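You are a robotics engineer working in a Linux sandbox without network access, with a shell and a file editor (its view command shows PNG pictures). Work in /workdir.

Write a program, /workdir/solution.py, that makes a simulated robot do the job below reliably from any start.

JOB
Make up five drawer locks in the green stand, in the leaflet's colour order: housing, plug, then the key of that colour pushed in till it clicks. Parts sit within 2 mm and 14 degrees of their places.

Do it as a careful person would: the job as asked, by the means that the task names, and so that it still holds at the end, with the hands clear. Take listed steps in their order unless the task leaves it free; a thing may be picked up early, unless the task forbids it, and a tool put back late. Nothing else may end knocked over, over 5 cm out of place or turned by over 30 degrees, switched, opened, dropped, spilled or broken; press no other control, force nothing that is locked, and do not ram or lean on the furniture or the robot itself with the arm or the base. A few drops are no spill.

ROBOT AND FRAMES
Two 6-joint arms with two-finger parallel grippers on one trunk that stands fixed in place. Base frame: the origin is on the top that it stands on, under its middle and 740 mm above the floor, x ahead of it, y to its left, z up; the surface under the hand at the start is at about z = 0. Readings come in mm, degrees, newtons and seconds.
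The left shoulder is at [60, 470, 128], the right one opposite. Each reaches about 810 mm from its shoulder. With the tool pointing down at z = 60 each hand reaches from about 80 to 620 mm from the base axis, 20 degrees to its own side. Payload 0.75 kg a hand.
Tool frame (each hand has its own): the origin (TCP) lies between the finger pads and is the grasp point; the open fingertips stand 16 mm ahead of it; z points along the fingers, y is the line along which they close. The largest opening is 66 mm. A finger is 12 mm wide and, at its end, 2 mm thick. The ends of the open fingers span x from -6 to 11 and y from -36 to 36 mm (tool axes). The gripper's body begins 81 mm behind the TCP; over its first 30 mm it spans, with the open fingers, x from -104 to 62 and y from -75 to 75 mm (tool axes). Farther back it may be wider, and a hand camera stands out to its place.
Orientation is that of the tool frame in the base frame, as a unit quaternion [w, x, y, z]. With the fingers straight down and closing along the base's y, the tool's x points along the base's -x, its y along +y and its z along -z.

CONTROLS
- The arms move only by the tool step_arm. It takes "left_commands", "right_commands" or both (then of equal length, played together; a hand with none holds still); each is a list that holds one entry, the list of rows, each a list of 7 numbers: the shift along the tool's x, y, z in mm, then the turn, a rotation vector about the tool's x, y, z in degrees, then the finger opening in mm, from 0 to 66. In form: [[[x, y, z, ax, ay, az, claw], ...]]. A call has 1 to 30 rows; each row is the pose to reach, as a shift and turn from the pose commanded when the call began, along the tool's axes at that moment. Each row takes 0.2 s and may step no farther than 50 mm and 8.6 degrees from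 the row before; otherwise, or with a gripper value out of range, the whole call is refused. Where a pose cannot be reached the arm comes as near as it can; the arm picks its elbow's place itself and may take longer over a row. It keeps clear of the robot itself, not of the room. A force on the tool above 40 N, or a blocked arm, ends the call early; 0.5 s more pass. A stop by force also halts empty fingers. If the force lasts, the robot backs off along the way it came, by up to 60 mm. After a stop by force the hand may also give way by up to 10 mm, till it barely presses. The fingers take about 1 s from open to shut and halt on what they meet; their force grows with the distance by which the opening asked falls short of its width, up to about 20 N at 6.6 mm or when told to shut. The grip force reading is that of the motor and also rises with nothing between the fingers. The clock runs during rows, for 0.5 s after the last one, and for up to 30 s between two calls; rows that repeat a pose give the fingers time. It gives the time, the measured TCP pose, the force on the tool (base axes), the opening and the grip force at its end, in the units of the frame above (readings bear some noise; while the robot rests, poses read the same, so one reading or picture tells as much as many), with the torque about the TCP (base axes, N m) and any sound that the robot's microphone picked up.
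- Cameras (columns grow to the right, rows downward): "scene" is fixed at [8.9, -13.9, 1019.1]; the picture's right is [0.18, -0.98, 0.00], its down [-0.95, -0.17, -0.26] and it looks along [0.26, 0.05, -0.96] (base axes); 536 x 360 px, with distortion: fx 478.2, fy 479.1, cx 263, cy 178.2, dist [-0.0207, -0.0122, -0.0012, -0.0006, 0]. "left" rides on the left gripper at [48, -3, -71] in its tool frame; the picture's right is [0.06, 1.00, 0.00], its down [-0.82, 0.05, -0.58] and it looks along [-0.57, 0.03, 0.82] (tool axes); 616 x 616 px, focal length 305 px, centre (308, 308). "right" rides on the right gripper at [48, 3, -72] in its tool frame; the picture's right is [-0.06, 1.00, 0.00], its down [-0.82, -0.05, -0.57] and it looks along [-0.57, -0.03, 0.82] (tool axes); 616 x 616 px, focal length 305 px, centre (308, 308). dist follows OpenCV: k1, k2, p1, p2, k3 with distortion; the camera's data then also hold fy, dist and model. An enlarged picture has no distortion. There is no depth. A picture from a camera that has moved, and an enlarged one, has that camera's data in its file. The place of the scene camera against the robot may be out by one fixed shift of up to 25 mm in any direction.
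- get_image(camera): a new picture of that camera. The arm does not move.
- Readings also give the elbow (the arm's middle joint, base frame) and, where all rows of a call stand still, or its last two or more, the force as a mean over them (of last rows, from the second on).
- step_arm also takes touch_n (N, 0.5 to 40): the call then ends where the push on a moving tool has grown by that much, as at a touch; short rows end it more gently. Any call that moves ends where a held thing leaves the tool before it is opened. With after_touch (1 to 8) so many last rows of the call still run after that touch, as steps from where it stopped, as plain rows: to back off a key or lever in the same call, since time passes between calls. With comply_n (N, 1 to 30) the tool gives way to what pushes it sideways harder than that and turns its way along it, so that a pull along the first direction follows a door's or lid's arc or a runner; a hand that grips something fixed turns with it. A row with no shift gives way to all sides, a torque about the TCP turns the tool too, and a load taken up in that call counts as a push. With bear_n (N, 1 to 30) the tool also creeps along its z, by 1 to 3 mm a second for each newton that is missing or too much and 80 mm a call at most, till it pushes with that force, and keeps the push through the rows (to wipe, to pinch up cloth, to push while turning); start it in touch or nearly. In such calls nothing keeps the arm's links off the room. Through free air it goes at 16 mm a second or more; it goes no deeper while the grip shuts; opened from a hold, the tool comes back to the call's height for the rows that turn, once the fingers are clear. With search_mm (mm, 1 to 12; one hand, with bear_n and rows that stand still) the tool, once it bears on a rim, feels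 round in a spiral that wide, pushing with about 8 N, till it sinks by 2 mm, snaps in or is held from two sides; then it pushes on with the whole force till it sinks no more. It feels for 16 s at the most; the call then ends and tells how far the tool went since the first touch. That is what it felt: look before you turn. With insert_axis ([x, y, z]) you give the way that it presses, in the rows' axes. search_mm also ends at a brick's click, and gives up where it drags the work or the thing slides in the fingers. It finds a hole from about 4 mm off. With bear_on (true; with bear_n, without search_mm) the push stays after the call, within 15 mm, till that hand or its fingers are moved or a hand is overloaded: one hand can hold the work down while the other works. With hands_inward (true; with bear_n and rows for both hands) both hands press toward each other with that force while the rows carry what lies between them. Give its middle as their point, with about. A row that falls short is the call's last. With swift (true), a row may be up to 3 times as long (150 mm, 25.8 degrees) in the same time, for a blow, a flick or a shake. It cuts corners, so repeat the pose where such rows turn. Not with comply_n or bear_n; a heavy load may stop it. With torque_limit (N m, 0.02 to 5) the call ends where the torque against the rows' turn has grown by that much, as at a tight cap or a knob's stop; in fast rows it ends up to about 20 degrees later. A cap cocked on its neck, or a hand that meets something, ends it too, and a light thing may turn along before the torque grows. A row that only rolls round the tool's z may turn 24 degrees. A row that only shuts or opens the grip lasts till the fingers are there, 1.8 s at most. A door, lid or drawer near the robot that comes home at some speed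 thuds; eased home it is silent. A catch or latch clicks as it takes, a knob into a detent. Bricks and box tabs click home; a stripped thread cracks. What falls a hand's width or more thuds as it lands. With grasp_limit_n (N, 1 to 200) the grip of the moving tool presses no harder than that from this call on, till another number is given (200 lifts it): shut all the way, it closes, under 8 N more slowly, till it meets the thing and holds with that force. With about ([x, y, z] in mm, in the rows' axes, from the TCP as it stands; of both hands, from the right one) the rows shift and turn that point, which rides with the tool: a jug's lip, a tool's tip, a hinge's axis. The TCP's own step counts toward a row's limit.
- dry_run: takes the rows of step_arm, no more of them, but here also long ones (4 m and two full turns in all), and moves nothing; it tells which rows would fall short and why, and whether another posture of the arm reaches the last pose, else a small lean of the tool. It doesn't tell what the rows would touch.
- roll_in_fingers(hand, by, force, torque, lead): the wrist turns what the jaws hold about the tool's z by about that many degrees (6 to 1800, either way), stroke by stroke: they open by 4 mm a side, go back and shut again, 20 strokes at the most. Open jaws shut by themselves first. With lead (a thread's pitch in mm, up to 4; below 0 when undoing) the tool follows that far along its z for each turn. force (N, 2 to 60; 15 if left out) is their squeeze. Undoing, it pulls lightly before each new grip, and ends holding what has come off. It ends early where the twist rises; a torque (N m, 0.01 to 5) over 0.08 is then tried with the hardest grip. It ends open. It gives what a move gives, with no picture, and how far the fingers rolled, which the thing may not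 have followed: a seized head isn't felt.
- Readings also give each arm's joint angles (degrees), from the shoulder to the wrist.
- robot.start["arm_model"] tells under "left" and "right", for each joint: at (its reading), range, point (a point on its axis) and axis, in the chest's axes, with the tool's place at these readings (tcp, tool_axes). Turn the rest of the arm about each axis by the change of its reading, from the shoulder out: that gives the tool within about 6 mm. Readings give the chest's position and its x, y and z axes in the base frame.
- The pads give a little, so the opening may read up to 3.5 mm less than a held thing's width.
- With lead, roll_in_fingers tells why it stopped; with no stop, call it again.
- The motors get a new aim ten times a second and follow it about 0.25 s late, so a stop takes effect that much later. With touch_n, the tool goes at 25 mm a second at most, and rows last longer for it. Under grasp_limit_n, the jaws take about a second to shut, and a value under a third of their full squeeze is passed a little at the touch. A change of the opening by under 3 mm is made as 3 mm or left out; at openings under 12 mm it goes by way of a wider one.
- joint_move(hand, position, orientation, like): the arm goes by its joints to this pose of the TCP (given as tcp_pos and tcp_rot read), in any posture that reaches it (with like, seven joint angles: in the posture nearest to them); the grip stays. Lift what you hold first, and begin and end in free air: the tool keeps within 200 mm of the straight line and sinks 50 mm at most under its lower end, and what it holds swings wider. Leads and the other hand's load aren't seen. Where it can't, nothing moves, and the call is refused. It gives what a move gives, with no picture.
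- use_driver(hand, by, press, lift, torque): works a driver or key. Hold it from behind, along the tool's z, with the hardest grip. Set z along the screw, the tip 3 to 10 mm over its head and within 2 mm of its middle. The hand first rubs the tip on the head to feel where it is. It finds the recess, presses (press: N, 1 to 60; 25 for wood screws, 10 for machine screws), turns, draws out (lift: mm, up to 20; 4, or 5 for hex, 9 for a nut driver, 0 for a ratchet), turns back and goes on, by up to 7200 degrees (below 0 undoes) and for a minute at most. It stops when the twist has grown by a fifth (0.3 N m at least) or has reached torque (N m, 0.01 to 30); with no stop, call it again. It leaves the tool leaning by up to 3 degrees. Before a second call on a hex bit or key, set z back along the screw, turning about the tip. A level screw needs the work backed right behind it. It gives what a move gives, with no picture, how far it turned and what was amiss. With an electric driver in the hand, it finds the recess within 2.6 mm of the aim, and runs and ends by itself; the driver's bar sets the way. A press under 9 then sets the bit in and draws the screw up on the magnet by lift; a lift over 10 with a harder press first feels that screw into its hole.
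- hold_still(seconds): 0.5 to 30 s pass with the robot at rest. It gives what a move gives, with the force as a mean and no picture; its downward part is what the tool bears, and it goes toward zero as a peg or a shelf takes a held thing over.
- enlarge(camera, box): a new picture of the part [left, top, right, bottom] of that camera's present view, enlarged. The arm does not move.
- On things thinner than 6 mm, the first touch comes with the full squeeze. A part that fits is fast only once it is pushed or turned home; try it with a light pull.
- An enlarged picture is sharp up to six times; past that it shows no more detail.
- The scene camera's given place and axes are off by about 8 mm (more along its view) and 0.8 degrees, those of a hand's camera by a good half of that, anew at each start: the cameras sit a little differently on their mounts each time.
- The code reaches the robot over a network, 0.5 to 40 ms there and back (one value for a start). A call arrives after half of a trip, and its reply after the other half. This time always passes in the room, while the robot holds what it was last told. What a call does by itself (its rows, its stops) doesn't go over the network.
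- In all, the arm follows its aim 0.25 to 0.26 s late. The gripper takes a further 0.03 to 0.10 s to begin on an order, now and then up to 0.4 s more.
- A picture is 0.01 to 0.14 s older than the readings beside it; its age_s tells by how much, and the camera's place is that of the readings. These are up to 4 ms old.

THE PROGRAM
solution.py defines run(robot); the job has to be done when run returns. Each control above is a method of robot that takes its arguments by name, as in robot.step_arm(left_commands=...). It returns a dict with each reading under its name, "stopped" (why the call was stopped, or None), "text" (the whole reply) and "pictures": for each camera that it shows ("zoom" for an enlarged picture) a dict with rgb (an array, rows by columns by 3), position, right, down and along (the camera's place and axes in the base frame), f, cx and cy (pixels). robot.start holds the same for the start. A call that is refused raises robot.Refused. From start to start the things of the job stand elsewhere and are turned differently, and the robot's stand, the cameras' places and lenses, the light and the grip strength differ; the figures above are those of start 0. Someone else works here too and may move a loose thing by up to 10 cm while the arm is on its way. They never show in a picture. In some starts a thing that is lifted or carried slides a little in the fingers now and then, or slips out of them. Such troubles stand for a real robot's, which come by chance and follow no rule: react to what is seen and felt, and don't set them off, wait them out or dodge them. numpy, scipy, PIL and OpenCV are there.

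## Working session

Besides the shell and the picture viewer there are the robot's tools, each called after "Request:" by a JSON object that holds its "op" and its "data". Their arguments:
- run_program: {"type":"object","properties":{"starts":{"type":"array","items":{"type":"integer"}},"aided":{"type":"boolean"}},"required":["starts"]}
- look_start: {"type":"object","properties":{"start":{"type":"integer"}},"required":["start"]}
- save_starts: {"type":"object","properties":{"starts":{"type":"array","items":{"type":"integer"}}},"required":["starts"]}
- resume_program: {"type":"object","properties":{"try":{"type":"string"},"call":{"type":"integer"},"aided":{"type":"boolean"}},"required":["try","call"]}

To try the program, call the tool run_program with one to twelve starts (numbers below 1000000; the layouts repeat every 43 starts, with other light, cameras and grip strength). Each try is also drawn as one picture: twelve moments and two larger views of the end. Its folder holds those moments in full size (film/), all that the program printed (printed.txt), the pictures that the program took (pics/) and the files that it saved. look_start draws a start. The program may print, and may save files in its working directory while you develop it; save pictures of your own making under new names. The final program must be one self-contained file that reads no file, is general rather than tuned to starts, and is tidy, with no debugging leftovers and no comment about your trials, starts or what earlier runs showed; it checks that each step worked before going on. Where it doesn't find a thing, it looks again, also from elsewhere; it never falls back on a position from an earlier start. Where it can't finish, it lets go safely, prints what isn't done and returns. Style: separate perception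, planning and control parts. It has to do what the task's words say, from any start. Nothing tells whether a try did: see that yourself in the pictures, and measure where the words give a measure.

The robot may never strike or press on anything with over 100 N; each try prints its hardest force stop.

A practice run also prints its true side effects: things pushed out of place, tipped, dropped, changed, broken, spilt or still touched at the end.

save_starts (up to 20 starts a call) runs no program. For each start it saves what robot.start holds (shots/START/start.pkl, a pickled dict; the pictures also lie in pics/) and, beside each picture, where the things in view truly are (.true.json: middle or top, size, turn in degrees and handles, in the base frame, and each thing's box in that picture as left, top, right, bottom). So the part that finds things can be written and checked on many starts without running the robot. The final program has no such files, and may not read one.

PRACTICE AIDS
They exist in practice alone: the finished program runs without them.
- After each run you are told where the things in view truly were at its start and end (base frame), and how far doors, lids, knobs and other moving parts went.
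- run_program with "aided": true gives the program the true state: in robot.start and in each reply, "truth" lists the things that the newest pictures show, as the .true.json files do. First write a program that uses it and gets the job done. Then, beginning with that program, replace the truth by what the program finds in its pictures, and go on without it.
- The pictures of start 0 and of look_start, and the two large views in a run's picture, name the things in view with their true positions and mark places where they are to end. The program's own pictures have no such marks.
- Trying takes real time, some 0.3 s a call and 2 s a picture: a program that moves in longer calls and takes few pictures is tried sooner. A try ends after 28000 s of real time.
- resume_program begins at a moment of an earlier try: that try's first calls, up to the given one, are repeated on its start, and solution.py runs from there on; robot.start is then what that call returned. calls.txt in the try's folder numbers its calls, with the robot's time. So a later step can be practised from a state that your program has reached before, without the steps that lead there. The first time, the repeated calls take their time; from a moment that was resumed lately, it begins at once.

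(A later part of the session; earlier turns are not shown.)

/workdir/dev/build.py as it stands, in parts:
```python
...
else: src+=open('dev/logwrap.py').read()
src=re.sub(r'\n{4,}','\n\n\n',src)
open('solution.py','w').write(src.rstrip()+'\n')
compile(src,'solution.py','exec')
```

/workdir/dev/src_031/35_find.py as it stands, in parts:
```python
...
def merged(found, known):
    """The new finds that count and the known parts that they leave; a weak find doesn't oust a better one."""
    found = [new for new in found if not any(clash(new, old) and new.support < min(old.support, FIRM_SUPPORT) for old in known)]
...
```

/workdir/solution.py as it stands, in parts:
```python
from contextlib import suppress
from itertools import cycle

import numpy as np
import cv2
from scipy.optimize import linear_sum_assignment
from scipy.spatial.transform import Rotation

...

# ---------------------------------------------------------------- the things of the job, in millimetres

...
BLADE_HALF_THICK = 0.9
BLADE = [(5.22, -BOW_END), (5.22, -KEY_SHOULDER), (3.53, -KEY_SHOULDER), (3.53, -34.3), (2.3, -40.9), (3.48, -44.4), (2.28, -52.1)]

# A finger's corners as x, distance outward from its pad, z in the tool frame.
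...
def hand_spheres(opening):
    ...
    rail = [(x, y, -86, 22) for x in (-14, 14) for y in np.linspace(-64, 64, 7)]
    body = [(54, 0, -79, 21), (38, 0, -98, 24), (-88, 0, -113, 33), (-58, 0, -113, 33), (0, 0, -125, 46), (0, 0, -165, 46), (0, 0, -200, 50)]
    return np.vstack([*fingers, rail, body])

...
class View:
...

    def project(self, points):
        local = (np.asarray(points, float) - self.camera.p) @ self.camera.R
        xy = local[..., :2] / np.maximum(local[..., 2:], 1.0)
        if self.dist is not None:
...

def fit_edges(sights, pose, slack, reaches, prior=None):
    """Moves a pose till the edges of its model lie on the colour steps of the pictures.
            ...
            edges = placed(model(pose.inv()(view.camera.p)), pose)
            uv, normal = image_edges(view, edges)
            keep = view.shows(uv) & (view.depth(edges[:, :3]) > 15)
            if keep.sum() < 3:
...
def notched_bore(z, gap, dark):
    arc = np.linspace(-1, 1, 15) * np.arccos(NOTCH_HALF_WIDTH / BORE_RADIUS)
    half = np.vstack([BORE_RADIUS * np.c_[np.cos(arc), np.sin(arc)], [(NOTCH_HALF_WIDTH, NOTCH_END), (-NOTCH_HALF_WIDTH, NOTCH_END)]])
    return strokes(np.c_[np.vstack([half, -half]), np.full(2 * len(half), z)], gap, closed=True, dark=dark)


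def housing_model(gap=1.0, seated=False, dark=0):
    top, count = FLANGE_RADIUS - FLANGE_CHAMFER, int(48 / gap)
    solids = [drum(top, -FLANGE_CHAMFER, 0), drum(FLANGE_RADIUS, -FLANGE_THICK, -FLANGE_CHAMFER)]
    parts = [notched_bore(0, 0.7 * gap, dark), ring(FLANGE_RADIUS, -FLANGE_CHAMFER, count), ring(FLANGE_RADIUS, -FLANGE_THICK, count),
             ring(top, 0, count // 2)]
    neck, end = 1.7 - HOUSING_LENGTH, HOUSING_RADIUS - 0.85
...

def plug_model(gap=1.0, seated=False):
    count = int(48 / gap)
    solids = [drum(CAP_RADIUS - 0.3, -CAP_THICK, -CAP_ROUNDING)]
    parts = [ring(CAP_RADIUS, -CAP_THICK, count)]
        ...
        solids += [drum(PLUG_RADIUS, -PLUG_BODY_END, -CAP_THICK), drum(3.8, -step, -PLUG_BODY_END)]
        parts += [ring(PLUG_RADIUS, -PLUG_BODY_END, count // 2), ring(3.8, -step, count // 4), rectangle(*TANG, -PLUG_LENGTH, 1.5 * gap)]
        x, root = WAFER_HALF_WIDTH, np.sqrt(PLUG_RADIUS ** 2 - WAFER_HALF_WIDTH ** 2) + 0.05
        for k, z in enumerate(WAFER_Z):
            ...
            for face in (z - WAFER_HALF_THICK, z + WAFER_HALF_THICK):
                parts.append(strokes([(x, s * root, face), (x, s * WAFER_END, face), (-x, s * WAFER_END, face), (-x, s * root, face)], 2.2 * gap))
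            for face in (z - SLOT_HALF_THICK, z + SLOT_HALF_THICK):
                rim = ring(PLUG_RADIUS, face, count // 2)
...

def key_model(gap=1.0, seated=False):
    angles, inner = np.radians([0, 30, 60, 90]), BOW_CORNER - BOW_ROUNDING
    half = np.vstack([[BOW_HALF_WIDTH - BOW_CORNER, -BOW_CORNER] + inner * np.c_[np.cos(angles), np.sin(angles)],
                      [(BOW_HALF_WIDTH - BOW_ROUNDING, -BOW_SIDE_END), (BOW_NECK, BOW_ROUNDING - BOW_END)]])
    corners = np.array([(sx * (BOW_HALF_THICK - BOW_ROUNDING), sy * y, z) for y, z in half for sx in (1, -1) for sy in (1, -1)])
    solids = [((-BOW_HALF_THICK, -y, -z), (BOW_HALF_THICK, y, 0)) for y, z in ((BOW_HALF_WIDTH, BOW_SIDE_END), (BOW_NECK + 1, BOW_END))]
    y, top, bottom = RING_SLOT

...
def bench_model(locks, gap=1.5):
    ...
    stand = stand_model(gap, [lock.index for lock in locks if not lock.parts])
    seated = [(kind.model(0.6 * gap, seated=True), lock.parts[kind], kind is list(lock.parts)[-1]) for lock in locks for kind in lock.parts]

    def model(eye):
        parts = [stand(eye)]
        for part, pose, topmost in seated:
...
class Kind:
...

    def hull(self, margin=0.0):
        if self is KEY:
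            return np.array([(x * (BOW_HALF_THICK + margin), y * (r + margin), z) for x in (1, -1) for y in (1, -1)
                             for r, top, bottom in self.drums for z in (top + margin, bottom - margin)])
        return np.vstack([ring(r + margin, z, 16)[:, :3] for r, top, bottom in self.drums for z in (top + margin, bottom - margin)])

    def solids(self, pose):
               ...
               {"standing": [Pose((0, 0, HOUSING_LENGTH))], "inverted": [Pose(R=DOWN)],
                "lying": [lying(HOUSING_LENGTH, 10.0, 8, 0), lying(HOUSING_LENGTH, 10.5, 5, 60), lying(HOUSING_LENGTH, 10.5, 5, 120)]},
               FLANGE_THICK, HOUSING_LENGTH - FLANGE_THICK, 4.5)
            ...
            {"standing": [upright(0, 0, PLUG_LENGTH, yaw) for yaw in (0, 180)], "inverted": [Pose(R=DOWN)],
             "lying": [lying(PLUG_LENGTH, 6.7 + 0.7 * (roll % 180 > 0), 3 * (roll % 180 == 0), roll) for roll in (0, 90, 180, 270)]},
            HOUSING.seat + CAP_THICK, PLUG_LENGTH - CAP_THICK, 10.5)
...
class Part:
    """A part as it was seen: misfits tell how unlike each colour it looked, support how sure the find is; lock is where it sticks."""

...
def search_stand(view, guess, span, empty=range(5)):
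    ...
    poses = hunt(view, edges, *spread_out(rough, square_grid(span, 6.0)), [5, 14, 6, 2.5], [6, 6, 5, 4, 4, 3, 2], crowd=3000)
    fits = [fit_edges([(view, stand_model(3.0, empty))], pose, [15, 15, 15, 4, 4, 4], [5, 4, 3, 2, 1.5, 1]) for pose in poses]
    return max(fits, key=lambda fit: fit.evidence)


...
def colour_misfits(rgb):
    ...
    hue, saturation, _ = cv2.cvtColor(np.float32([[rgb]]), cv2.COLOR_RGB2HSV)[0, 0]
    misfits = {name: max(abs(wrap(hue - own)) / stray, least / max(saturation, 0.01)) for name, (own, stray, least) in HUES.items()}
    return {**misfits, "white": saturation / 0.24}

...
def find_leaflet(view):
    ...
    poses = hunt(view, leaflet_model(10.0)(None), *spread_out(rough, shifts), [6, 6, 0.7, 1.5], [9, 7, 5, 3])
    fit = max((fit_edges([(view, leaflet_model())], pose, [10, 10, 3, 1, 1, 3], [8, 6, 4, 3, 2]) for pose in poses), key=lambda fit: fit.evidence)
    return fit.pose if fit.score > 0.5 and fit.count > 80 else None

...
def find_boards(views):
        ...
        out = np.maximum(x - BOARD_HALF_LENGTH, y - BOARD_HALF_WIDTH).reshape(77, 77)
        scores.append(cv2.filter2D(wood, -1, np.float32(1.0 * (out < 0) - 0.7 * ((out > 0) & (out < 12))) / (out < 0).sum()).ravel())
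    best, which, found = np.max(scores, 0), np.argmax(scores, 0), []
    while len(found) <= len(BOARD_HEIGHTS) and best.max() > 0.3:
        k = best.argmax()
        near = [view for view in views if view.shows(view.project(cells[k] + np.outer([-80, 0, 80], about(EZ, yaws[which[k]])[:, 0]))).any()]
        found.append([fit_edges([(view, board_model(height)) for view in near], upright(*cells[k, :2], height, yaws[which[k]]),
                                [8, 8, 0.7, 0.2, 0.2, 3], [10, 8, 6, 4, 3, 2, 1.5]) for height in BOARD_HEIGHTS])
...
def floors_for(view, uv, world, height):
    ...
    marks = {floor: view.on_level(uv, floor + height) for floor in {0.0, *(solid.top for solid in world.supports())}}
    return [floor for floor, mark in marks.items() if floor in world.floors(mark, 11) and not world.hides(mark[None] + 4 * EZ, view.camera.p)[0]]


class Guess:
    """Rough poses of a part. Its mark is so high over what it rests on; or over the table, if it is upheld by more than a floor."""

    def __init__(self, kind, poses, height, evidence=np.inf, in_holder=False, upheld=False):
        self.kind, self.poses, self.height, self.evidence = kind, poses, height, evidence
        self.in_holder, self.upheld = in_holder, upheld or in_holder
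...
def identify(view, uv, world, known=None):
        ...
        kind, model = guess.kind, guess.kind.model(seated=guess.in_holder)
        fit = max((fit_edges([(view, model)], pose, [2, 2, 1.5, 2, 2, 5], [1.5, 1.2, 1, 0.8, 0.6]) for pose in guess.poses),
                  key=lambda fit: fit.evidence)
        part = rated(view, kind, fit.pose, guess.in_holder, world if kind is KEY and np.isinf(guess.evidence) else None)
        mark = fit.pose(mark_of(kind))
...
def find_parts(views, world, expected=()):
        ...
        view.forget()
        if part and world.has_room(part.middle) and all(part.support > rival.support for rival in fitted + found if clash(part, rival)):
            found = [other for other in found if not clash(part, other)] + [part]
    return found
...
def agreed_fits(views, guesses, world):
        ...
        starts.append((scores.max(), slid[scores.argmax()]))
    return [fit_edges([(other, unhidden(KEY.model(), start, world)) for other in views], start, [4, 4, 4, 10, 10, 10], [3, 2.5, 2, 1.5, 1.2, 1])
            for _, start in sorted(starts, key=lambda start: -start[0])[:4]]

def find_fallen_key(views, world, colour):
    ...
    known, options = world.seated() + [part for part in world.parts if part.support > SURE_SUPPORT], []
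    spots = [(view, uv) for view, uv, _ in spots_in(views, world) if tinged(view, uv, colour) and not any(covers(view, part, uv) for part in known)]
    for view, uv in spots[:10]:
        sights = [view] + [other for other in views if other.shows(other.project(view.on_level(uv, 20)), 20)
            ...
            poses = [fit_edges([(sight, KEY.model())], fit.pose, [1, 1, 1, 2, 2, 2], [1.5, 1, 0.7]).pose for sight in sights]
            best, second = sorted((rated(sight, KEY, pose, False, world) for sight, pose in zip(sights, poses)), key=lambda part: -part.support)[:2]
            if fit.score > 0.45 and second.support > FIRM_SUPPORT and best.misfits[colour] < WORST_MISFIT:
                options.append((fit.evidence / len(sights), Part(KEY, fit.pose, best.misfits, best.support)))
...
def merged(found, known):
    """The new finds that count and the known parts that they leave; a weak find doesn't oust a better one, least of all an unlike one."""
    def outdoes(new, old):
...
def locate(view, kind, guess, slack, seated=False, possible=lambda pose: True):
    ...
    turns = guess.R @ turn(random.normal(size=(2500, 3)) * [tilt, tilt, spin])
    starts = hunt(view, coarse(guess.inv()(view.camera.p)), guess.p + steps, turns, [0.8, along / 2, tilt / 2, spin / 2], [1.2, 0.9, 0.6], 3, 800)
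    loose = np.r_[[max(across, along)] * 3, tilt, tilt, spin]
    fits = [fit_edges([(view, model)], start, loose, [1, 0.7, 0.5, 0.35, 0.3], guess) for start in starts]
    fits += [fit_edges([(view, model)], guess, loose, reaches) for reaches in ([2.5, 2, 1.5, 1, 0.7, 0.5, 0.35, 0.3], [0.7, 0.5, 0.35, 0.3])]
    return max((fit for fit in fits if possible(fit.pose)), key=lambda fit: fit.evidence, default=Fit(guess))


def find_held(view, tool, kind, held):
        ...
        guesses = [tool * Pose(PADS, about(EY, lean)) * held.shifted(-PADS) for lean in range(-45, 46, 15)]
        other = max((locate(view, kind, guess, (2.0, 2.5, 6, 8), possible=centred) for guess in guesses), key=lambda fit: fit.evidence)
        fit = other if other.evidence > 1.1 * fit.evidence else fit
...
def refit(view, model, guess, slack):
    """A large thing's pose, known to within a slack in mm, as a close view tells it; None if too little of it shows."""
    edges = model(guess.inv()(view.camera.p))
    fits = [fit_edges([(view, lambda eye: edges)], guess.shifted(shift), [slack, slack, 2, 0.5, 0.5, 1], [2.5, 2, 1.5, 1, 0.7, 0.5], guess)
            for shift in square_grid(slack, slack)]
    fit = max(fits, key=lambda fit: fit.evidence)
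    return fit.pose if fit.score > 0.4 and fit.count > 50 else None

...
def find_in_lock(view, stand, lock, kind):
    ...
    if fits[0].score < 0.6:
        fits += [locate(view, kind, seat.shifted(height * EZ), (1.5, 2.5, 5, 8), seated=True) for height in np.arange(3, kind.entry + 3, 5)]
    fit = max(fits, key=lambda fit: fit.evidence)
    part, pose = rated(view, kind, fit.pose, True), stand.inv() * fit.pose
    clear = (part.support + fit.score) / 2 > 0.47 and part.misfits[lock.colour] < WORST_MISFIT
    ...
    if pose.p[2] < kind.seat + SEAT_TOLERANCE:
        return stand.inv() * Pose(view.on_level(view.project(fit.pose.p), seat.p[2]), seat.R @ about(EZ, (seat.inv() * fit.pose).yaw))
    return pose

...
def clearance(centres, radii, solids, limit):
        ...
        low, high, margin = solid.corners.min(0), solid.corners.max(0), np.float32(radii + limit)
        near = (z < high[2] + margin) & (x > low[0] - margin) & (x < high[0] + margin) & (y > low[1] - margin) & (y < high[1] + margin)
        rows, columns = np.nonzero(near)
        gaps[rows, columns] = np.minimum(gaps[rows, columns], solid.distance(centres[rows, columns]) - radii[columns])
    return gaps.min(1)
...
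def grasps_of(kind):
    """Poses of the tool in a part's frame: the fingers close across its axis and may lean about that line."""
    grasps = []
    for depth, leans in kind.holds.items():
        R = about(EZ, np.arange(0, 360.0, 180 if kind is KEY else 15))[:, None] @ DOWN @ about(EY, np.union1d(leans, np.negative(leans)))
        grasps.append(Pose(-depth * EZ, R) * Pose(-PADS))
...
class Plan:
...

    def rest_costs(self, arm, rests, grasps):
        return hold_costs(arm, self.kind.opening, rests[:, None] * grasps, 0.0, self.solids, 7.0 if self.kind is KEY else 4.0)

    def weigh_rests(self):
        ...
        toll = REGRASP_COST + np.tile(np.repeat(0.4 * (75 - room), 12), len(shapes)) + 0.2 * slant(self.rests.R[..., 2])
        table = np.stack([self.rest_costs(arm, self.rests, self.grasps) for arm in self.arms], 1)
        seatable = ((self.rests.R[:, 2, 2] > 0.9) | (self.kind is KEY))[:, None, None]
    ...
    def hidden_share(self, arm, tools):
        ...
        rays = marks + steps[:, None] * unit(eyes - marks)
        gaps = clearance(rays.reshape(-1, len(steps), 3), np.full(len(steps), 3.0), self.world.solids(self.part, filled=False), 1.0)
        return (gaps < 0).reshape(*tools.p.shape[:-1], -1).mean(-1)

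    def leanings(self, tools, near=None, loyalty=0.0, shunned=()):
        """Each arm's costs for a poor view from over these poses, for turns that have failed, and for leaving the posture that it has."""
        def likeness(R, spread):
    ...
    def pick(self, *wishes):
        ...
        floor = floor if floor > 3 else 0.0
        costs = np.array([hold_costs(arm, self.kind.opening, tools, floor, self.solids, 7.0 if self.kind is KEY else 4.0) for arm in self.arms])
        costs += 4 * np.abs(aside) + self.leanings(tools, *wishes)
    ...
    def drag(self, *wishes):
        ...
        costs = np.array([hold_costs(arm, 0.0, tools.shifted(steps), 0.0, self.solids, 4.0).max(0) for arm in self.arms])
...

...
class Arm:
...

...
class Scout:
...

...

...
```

```bash
cd /workdir && cp -r dev/src dev/src_035 && cat > dev/tidy1.py <<'E'
import sys; sys.path.insert(0,'dev'); from ed import *
sub('00_head','from contextlib import suppress\n','''"""Makes up five drawer locks in the green stand: all housings, then all plugs, then all keys, in the leaflet's colour order.

Perception fits edge models of the fingers, the stand, the leaflet and the parts to pictures from the hand cameras.
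Planning picks arms, grasps, places for a change of grip and clear routes.
Control moves the arms, feels each part into its lock and looks whether it is home before it goes on.
Lengths are in millimetres, angles in degrees and forces in newtons.
"""

from contextlib import suppress
''')
sub('00_head','import numpy as np\nimport cv2\n','import cv2\nimport numpy as np\n')
sub('10_shapes','the things of the job, in millimetres','the things of the job and the hand')
sub('10_shapes','(3.53, -34.3), (2.3, -40.9)','(3.53, -34.3),\n         (2.3, -40.9)')
sub('10_shapes','(-58, 0, -113, 33), (0, 0, -125','(-58, 0, -113, 33),\n            (0, 0, -125')
sub('20_vision','''    uv, normal = image_edges(view, edges)
    at = view.project(edges[None''','''    _, normal = image_edges(view, edges)
    at = view.project(edges[None''')
sub('20_vision','''    def project(self, points):
''','''    def project(self, points):
        """The pixels at which points show."""
''')
sub('25_models','''    half = np.vstack([BORE_RADIUS * np.c_[np.cos(arc), np.sin(arc)], [(NOTCH_HALF_WIDTH, NOTCH_END), (-NOTCH_HALF_WIDTH, NOTCH_END)]])
''','''    notch = [(NOTCH_HALF_WIDTH, NOTCH_END), (-NOTCH_HALF_WIDTH, NOTCH_END)]
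    half = np.vstack([BORE_RADIUS * np.c_[np.cos(arc), np.sin(arc)], notch])
''')
sub('25_models','''def housing_model(gap=1.0, seated=False, dark=0):
''','''def housing_model(gap=1.0, seated=False, dark=0):
    """Edges of a housing; of a seated one, those of its flange alone."""
''')
sub('25_models','''-FLANGE_CHAMFER, count), ring(FLANGE_RADIUS, -FLANGE_THICK, count),
             ring(top''','''-FLANGE_CHAMFER, count),
             ring(FLANGE_RADIUS, -FLANGE_THICK, count), ring(top''')
sub('25_models','''def plug_model(gap=1.0, seated=False):
''','''def plug_model(gap=1.0, seated=False):
    """Edges of a plug; of a seated one, those of its cap alone."""
''')
sub('25_models','count // 4), rectangle(*TANG','count // 4),\n                  rectangle(*TANG')
sub('25_models','''                parts.append(strokes([(x, s * root, face), (x, s * WAFER_END, face), (-x, s * WAFER_END, face), (-x, s * root, face)], 2.2 * gap))
''','''                corners = [(x, s * root, face), (x, s * WAFER_END, face), (-x, s * WAFER_END, face), (-x, s * root, face)]
                parts.append(strokes(corners, 2.2 * gap))
''')
sub('25_models','''def key_model(gap=1.0, seated=False):
''','''def key_model(gap=1.0, seated=False):
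    """Edges of a key; of one in a lock or in the holder, those of its bow alone."""
''')
sub('25_models','(BOW_HALF_THICK, y, 0)) for y, z in','(BOW_HALF_THICK, y, 0))\n              for y, z in')
sub('25_models','kind is list(lock.parts)[-1]) for lock','kind is list(lock.parts)[-1])\n              for lock')
sub('27_kinds','''    def hull(self, margin=0.0):
''','''    def hull(self, margin=0.0):
        """Points whose convex hull takes in the part."""
''')
sub('27_kinds','''z, 16)[:, :3] for r, top''','''z, 16)[:, :3]
                          for r, top''')
sub('27_kinds','''[lying(HOUSING_LENGTH, 10.0, 8, 0), lying(HOUSING_LENGTH, 10.5, 5, 60), lying(HOUSING_LENGTH, 10.5, 5, 120)]''',
 '''[lying(HOUSING_LENGTH, *rest) for rest in ((10.0, 8, 0), (10.5, 5, 60), (10.5, 5, 120))]''')
sub('27_kinds','''[lying(PLUG_LENGTH, 6.7 + 0.7 * (roll % 180 > 0), 3 * (roll % 180 == 0), roll) for roll in (0, 90, 180, 270)]''',
 '''[lying(PLUG_LENGTH, *rest) for rest in ((6.7, 3, 0), (7.4, 0, 90), (6.7, 3, 180), (7.4, 0, 270))]''')
sub('27_kinds','''"""A part as it was seen: misfits tell how unlike each colour it looked, support how sure the find is; lock is where it sticks."""''',
 '''"""A part as it was seen.

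    misfits tell how unlike each colour it looked, support how sure the find is, and lock where it sticks, if anywhere.
    """''')
sub('35_find','''max(saturation, 0.01)) for name''','''max(saturation, 0.01))
               for name''')
sub('35_find','''    fit = max((fit_edges([(view, leaflet_model())], pose, [10, 10, 3, 1, 1, 3], [8, 6, 4, 3, 2]) for pose in poses), key=lambda fit: fit.evidence)
''','''    fit = best_fit(fit_edges([(view, leaflet_model())], pose, [10, 10, 3, 1, 1, 3], [8, 6, 4, 3, 2]) for pose in poses)
''')
sub('20_vision','''def fit_edges(''','''def best_fit(fits, **options):
    return max(fits, key=lambda fit: fit.evidence, **options)


def fit_edges(''')
sub('30_calib','''    fits = [fit_edges([(view, stand_model(3.0, empty))], pose, [15, 15, 15, 4, 4, 4], [5, 4, 3, 2, 1.5, 1]) for pose in poses]
    return max(fits, key=lambda fit: fit.evidence)
''','''    model = stand_model(3.0, empty)
    return best_fit(fit_edges([(view, model)], pose, [15, 15, 15, 4, 4, 4], [5, 4, 3, 2, 1.5, 1]) for pose in poses)
''')
sub('35_find','''        scores.append(cv2.filter2D(wood, -1, np.float32(1.0 * (out < 0) - 0.7 * ((out > 0) & (out < 12))) / (out < 0).sum()).ravel())
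''','''        inside, fringe = out < 0, (out > 0) & (out < 12)
        scores.append(cv2.filter2D(wood, -1, np.float32(1.0 * inside - 0.7 * fringe) / inside.sum()).ravel())
''')
sub('35_find','''        near = [view for view in views if view.shows(view.project(cells[k] + np.outer([-80, 0, 80], about(EZ, yaws[which[k]])[:, 0]))).any()]
''','''        marks = cells[k] + np.outer([-80, 0, 80], about(EZ, yaws[which[k]])[:, 0])
        near = [view for view in views if view.shows(view.project(marks)).any()]
''')
sub('35_find','''in marks.items() if floor in world.floors''','''in marks.items()
            if floor in world.floors''')
sub('35_find','''"""Rough poses of a part. Its mark is so high over what it rests on; or over the table, if it is upheld by more than a floor."""''',
 '''"""Rough poses of a part.

    height is that of its mark over what it rests on; or over the table, if it is upheld by more than a floor.
    """''')
sub('35_find','''        fit = max((fit_edges([(view, model)], pose, [2, 2, 1.5, 2, 2, 5], [1.5, 1.2, 1, 0.8, 0.6]) for pose in guess.poses),
                  key=lambda fit: fit.evidence)
''','''        fit = best_fit(fit_edges([(view, model)], pose, [2, 2, 1.5, 2, 2, 5], [1.5, 1.2, 1, 0.8, 0.6]) for pose in guess.poses)
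''')
sub('35_find','''        if part and world.has_room(part.middle) and all(part.support > rival.support for rival in fitted + found if clash(part, rival)):
''','''        if part is None or not world.has_room(part.middle):
            continue
        if all(part.support > rival.support for rival in fitted + found if clash(part, rival)):
''')
sub('35_find','''world)) for other in views], start, [4, 4''','''world)) for other in views],
                      start, [4, 4''')
sub('35_find','''in spots_in(views, world) if tinged''','''in spots_in(views, world)
             if tinged''')
sub('35_find','''            best, second = sorted((rated(sight, KEY, pose, False, world) for sight, pose in zip(sights, poses)), key=lambda part: -part.support)[:2]
''','''            parts = [rated(sight, KEY, pose, False, world) for sight, pose in zip(sights, poses)]
            best, second = sorted(parts, key=lambda part: -part.support)[:2]
''')
sub('35_find','''"""The new finds that count and the known parts that they leave; a weak find doesn't oust a better one, least of all an unlike one."""''',
 '''"""The new finds that count and the known parts that they leave; a weak find doesn't oust a better one."""''')
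sub('35_find','''    starts = hunt(view, coarse(guess.inv()(view.camera.p)), guess.p + steps, turns, [0.8, along / 2, tilt / 2, spin / 2], [1.2, 0.9, 0.6], 3, 800)
''','''    edges = coarse(guess.inv()(view.camera.p))
    starts = hunt(view, edges, guess.p + steps, turns, [0.8, along / 2, tilt / 2, spin / 2], [1.2, 0.9, 0.6], 3, 800)
''')
sub('35_find','''    fits = [fit_edges([(view, model)], start, loose, [1, 0.7, 0.5, 0.35, 0.3], guess) for start in starts]
    fits += [fit_edges([(view, model)], guess, loose, reaches) for reaches in ([2.5, 2, 1.5, 1, 0.7, 0.5, 0.35, 0.3], [0.7, 0.5, 0.35, 0.3])]
    return max((fit for fit in fits if possible(fit.pose)), key=lambda fit: fit.evidence, default=Fit(guess))
''','''    fine = [0.7, 0.5, 0.35, 0.3]
    fits = [fit_edges([(view, model)], start, loose, [1, *fine], guess) for start in starts]
    fits += [fit_edges([(view, model)], guess, loose, reaches) for reaches in ([2.5, 2, 1.5, 1, *fine], fine)]
    return best_fit((fit for fit in fits if possible(fit.pose)), default=Fit(guess))
''')
sub('35_find','''max((locate(view, kind, guess, (2.0, 2.5, 6, 8), possible=centred) for guess in guesses), key=lambda fit: fit.evidence)''',
 '''best_fit(locate(view, kind, guess, (2.0, 2.5, 6, 8), possible=centred) for guess in guesses)''')
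sub('35_find','''    edges = model(guess.inv()(view.camera.p))
    fits = [fit_edges([(view, lambda eye: edges)], guess.shifted(shift), [slack, slack, 2, 0.5, 0.5, 1], [2.5, 2, 1.5, 1, 0.7, 0.5], guess)
            for shift in square_grid(slack, slack)]
    fit = max(fits, key=lambda fit: fit.evidence)
''','''    edges, loose = model(guess.inv()(view.camera.p)), [slack, slack, 2, 0.5, 0.5, 1]
    fit = best_fit(fit_edges([(view, lambda eye: edges)], guess.shifted(shift), loose, [2.5, 2, 1.5, 1, 0.7, 0.5], guess)
                   for shift in square_grid(slack, slack))
''')
sub('35_find','''seated=True) for height in np.arange(3, kind.entry + 3, 5)]
    fit = max(fits, key=lambda fit: fit.evidence)
''','''seated=True)
                 for height in np.arange(3, kind.entry + 3, 5)]
    fit = best_fit(fits)
''')
sub('35_find','''        return stand.inv() * Pose(view.on_level(view.project(fit.pose.p), seat.p[2]), seat.R @ about(EZ, (seat.inv() * fit.pose).yaw))
''','''        top = view.on_level(view.project(fit.pose.p), seat.p[2])
        return stand.inv() * Pose(top, seat.R @ about(EZ, (seat.inv() * fit.pose).yaw))
''')
sub('40_kin','''        near = (z < high[2] + margin) & (x > low[0] - margin) & (x < high[0] + margin) & (y > low[1] - margin) & (y < high[1] + margin)
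        rows, columns = np.nonzero(near)
''','''        over = (x > low[0] - margin) & (x < high[0] + margin) & (y > low[1] - margin) & (y < high[1] + margin)
        rows, columns = np.nonzero(over & (z < high[2] + margin))
''')
sub('45_plan','''    grasps = []
    for depth, leans in kind.holds.items():
        R = about(EZ, np.arange(0, 360.0, 180 if kind is KEY else 15))[:, None] @ DOWN''','''    grasps, spins = [], about(EZ, np.arange(0, 360.0, 180 if kind is KEY else 15))
    for depth, leans in kind.holds.items():
        R = spins[:, None] @ DOWN''')
sub('45_plan','''        gaps = clearance(rays.reshape(-1, len(steps), 3), np.full(len(steps), 3.0), self.world.solids(self.part, filled=False), 1.0)
''','''        solids = self.world.solids(self.part, filled=False)
        gaps = clearance(rays.reshape(-1, len(steps), 3), np.full(len(steps), 3.0), solids, 1.0)
''')
sub('45_plan','''"""Each arm's costs for a poor view from over these poses, for turns that have failed, and for leaving the posture that it has."""''',
 '''"""Each arm's costs for a poor view from over these poses, for turns that have failed, and for leaving its posture."""''')
sub('45_plan','''    def rest_costs(self, arm, rests, grasps):
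        return hold_costs(arm, self.kind.opening, rests[:, None] * grasps, 0.0, self.solids, 7.0 if self.kind is KEY else 4.0)
''','''    def table_costs(self, arm, tools, floor=0.0):
        """Costs of tool poses round the part where it rests on a floor."""
        return hold_costs(arm, self.kind.opening, tools, floor, self.solids, 7.0 if self.kind is KEY else 4.0)
''')
sub('45_plan','self.rest_costs(arm, self.rests, self.grasps)','self.table_costs(arm, self.rests[:, None] * self.grasps)')
sub('45_plan','self.rest_costs(arm, rests, Pose.join([pose.inv()]))[:, 0]','self.table_costs(arm, rests * pose.inv())')
sub('45_plan','hold_costs(arm, self.kind.opening, tools, floor, self.solids, 7.0 if self.kind is KEY else 4.0) for arm','self.table_costs(arm, tools, floor) for arm')
sub('45_plan','''        costs += self.leanings(tools, *wishes)[:, None] + 20 * np.arange(len(shares))[:, None, None] - 4 * gains[best, None, None, None]
''','''        costs += self.leanings(tools, *wishes)[:, None] + 20 * np.arange(len(shares))[:, None, None]
        costs -= 4 * gains[best, None, None, None]
''')
sub('45_plan','def stand_off(self, arm, tool)','def stand_off(self, tool)'); sub('70_job','stand_off(arm, tool)','stand_off(tool)')
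sub('50_arm','''    def read(self, reply):
''','''    def read(self, reply):
        """Takes in a reply; the joint angles are refined by the tool's pose, which is given more finely."""
''')
sub('60_scout','for k, (shift, distance, yaw) in enumerate([((0, 0, 0), 280, 0), ((-40, 30, 0), 320, 20), ((40, -30, 0), 320, -20)]):','for shift, distance, yaw in (((0, 0, 0), 280, 0), ((-40, 30, 0), 320, 20), ((40, -30, 0), 320, -20)):')
sub('60_scout','''    def measure_eye(self, arm):
''','''    def measure_eye(self, arm):
        """Finds where a hand's camera truly sits, from pictures of its own fingers."""
''')
sub('60_scout','''    def find_stand_again(self):
''','''    def find_stand_again(self):
        """Looks for the stand from farther off, after a close view has failed to show it."""
''')
sub('60_scout','''                    world.parts = sort_out([part for part in world.parts if part not in keys and not clash(part, fallen)] + [fallen], world)
''','''                    others = [part for part in world.parts if part not in keys and not clash(part, fallen)]
                    world.parts = sort_out(others + [fallen], world)
''')
sub('60_scout','''if new in world.parts and new.kind is part.kind and (new''','''if new in world.parts and new.kind is part.kind
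                and (new''')
sub('70_job','''"""Arm and tool pose for a grasp; where none fits, or only an awkward one that has failed before, for a drag with its pull."""''',
 '''"""Arm and tool pose for a grasp; where none fits, or only an awkward one that has failed, for a drag with its pull."""''')
sub('70_job','''    def run(self):
''','''    def run(self):
        """Makes the trip; after a setback the hand is left empty and clear."""
''')
sub('70_job','''    def drag(self, tool, pull):
''','''    def drag(self, tool, pull):
        """Presses the shut fingertips on the part and slides it along the table."""
''')
sub('70_job','''            arm.go(start.shifted(share * pull + (arm.pose.p[2] - start.p[2] - 1.5 * (arm.force[2] < 7)) * EZ), step=4, pressing=True)
''','''            rise = arm.pose.p[2] - start.p[2] - 1.5 * (arm.force[2] < 7)
            arm.go(start.shifted(share * pull + rise * EZ), step=4, pressing=True)
''')
sub('70_job','''    def take(self, tool):
''','''    def take(self, tool):
        """Comes down round the part, with a last look on the way, grips it and lifts it; a key half in its lock stays there."""
''')
sub('70_job','''        pads = part.pose.inv()(tool(PADS))
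        fit = locate(arm.look(part.middle, 70), kind, part.pose, (1.2, 1.5, 2, 4), seated=bool(part.lock) or kind is KEY and part.standing)
''','''        pads, seated = part.pose.inv()(tool(PADS)), bool(part.lock) or (kind is KEY and part.standing)
        fit = locate(arm.look(part.middle, 70), kind, part.pose, (1.2, 1.5, 2, 4), seated)
''')
sub('70_job','''        self.entered = kind is KEY and bool(part.lock) and (self.world.stand.inv() * fit.pose).p[2] < kind.seat + kind.entry - kind.lead
        if not self.entered:
            arm.go(arm.pose.shifted(aside * (kind is not KEY) + 6 * EZ), arm.pose.shifted(aside * (kind is not KEY) + 25 * EZ), step=8)
''','''        height = (self.world.stand.inv() * fit.pose).p[2]
        self.entered = kind is KEY and bool(part.lock) and height < kind.seat + kind.entry - kind.lead
        if not self.entered:
            clear = arm.pose if kind is KEY else arm.pose.shifted(aside)
            arm.go(clear.shifted(6 * EZ), clear.shifted(25 * EZ), step=8)
''')
sub('70_job','''(*self.held(z * EZ), radius) for radius''','''(*self.held(z * EZ), radius)
                         for radius''')
sub('70_job','''    def deliver(self):
''','''    def deliver(self):
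        """Takes the held part to its seat or to a rest; plans anew whenever it has slid in the fingers."""
''')
sub('70_job','''    def set_down(self, goal):
''','''    def set_down(self, goal):
        """Lowers the part till it rests on the table, and lets go."""
''')
sub('70_job','''        costs = arm.chain.strain(arm.chain.reach(tools.shifted(30 * EZ))) + 0.1 * np.linalg.norm(tools.p - arm.pose.p, axis=1) - room
''','''        costs = arm.chain.strain(arm.chain.reach(tools.shifted(30 * EZ))) - room
        costs += 0.1 * np.linalg.norm(tools.p - arm.pose.p, axis=1)
''')
sub('70_job','''class Job:
''','''class Job:
    """The whole job, step by step, with a limit on how often things are tried again."""

''')
sub('70_job','''    def work(self):
''','''    def work(self):
        """Learns how things stand, then fits all housings, all plugs and all keys; a second round takes up what is left."""
''')
sub('70_job','''lock" for lock in self.world.locks for kind''','''lock"
                for lock in self.world.locks for kind''')
E
python3 dev/tidy1.py && python3 - <<'E'
import re
s=open('/workdir/dev/build.py').read()
s=s.replace("src=re.sub(r'\\n{4,}','\\n\\n\\n',src)","src=re.sub(r'\\n+(# -{20})',r'\\n\\n\\n\\1',src)\nsrc=re.sub(r'\\n{4,}','\\n\\n\\n',src)")
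open('/workdir/dev/build.py','w').write(s)
E
python3 dev/build.py --final; awk 'length>130 {print FNR":"$0}' solution.py; grep -n "^# ---" solution.py; cat dev/lg.py
```

```text
18:# ---------------------------------------------------------------- geometry
149:# ---------------------------------------------------------------- the things of the job and the hand
214:# ---------------------------------------------------------------- perception: pictures and edge fitting
505:# ---------------------------------------------------------------- perception: edge models
707:# ---------------------------------------------------------------- perception: kinds of parts and the state of the table
864:# ---------------------------------------------------------------- perception: calibration
973:# ---------------------------------------------------------------- perception: finding things
1362:# ---------------------------------------------------------------- planning: kinematics and clearance
1463:# ---------------------------------------------------------------- planning: grasps, places and routes
1690:# ---------------------------------------------------------------- control: one arm
1900:# ---------------------------------------------------------------- control: looking round
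2130:# ---------------------------------------------------------------- control: handling the parts
2396:# ---------------------------------------------------------------- control: the job
import pickle,glob,cv2,os,numpy as np
def load(d):
    log=pickle.load(open(d+'/log.pkl','rb'))
    files=sorted(glob.glob(os.path.abspath(d)+'/pics/*.png'),key=lambda f:(int(os.path.basename(f).split('_')[0]),f))
    i=0
    for n,kw,r in log:
        for c in sorted(r['pictures']):
            if 'file' in r['pictures'][c]: continue
            if i<len(files) and files[i].endswith(c+'.png'):
                r['pictures'][c]['file']=files[i]
            i+=1
    return log
def rgb(p):
    p=dict(p); p['rgb']=cv2.imread(p['file'])[:,:,::-1].copy(); return p
```

```bash
cd /workdir && export OMP_NUM_THREADS=1 OPENBLAS_NUM_THREADS=1; cat > dev/regress.py <<'E'
"""python3 dev/regress.py RUN... : feeds logged replies to solution.py (final build) and compares its calls with the logged ones"""
import sys,time,numpy as np; sys.path.insert(0,'/workdir/dev'); import lg
G={}; exec(compile(open('/workdir/solution.py').read(),'solution.py','exec'),G)
class Stop(BaseException): pass
class Rb:
    class Refused(Exception): pass
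    def __init__(s,d):
        s.log=[e for e in lg.load('/workdir/runs/'+d) if e[0]!='note']; s.k=0; s.start=s.full(s.log[0][2]); s.worst=0; s.dead=False
    def full(s,r): return {**r,'pictures':{c:lg.rgb(p) for c,p in r['pictures'].items()}}
    def __getattr__(s,name):
        def call(**kw):
            if s.dead: raise Stop()
            s.k+=1; n,k,r=s.log[s.k]
            ok=n==name and set(k)==set(kw)
            for a in kw if ok else ():
                if isinstance(kw[a],str): ok&=kw[a]==k[a]
                elif np.shape(kw[a])!=np.shape(k[a]): ok=False
                else: e=np.abs(np.array(kw[a])-k[a]).max(); s.worst=max(s.worst,e); ok&=e<0.5
            if not ok: s.dead=True; print('DIVERGED at',s.k,n,name); raise Stop()
            if 'refused' in r: raise s.Refused(r['refused'])
            return s.full(r)
        return call
for d in sys.argv[1:]:
    t=time.time(); r=Rb(d)
    try: G['run'](r)
    except Stop: pass
    print(d,r.k,len(r.log)-1,'worst',round(r.worst,4),round(time.time()-t),'s',flush=True)
E
(timeout 570 python3 dev/regress.py 033_start47 033_start49 > /tmp/r1.txt 2>&1 & timeout 570 python3 dev/regress.py 032_start29 033_start38 > /tmp/r2.txt 2>&1; wait); cut -c1-150 /tmp/r1.txt /tmp/r2.txt
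```

```text
the right arm was stopped: stopped in row 4 (right hand): the held thing left the tool; the commanded pose is now the measured one
the key sits badly in the fingers
All five locks are made up.
033_start47 802 802 worst 0 235 s
All five locks are made up.
033_start49 784 784 worst 0 251 s
the right arm was stopped: stopped in row 8 (right hand): the held thing left the tool; the commanded pose is now the measured one
the key sits badly in the fingers
All five locks are made up.
032_start29 811 811 worst 0 208 s
the left arm was stopped: stopped in row 3 (left hand): the held thing left the tool; the commanded pose is now the measured one
All five locks are made up.
033_start38 832 832 worst 0 298 s
```

```bash
cd /workdir && cp -r dev/src dev/src_036 && python3 dev/build.py; ls runs | grep -E "^03[23]_" | sed 's/.*start//' | awk '{print $1%43}' | sort -n | uniq | tr '\n' ' '
```

```text
0 1 4 6 8 13 16 18 20 21 24 28 29 32 33 35 36 38 39 40 41 42 
```

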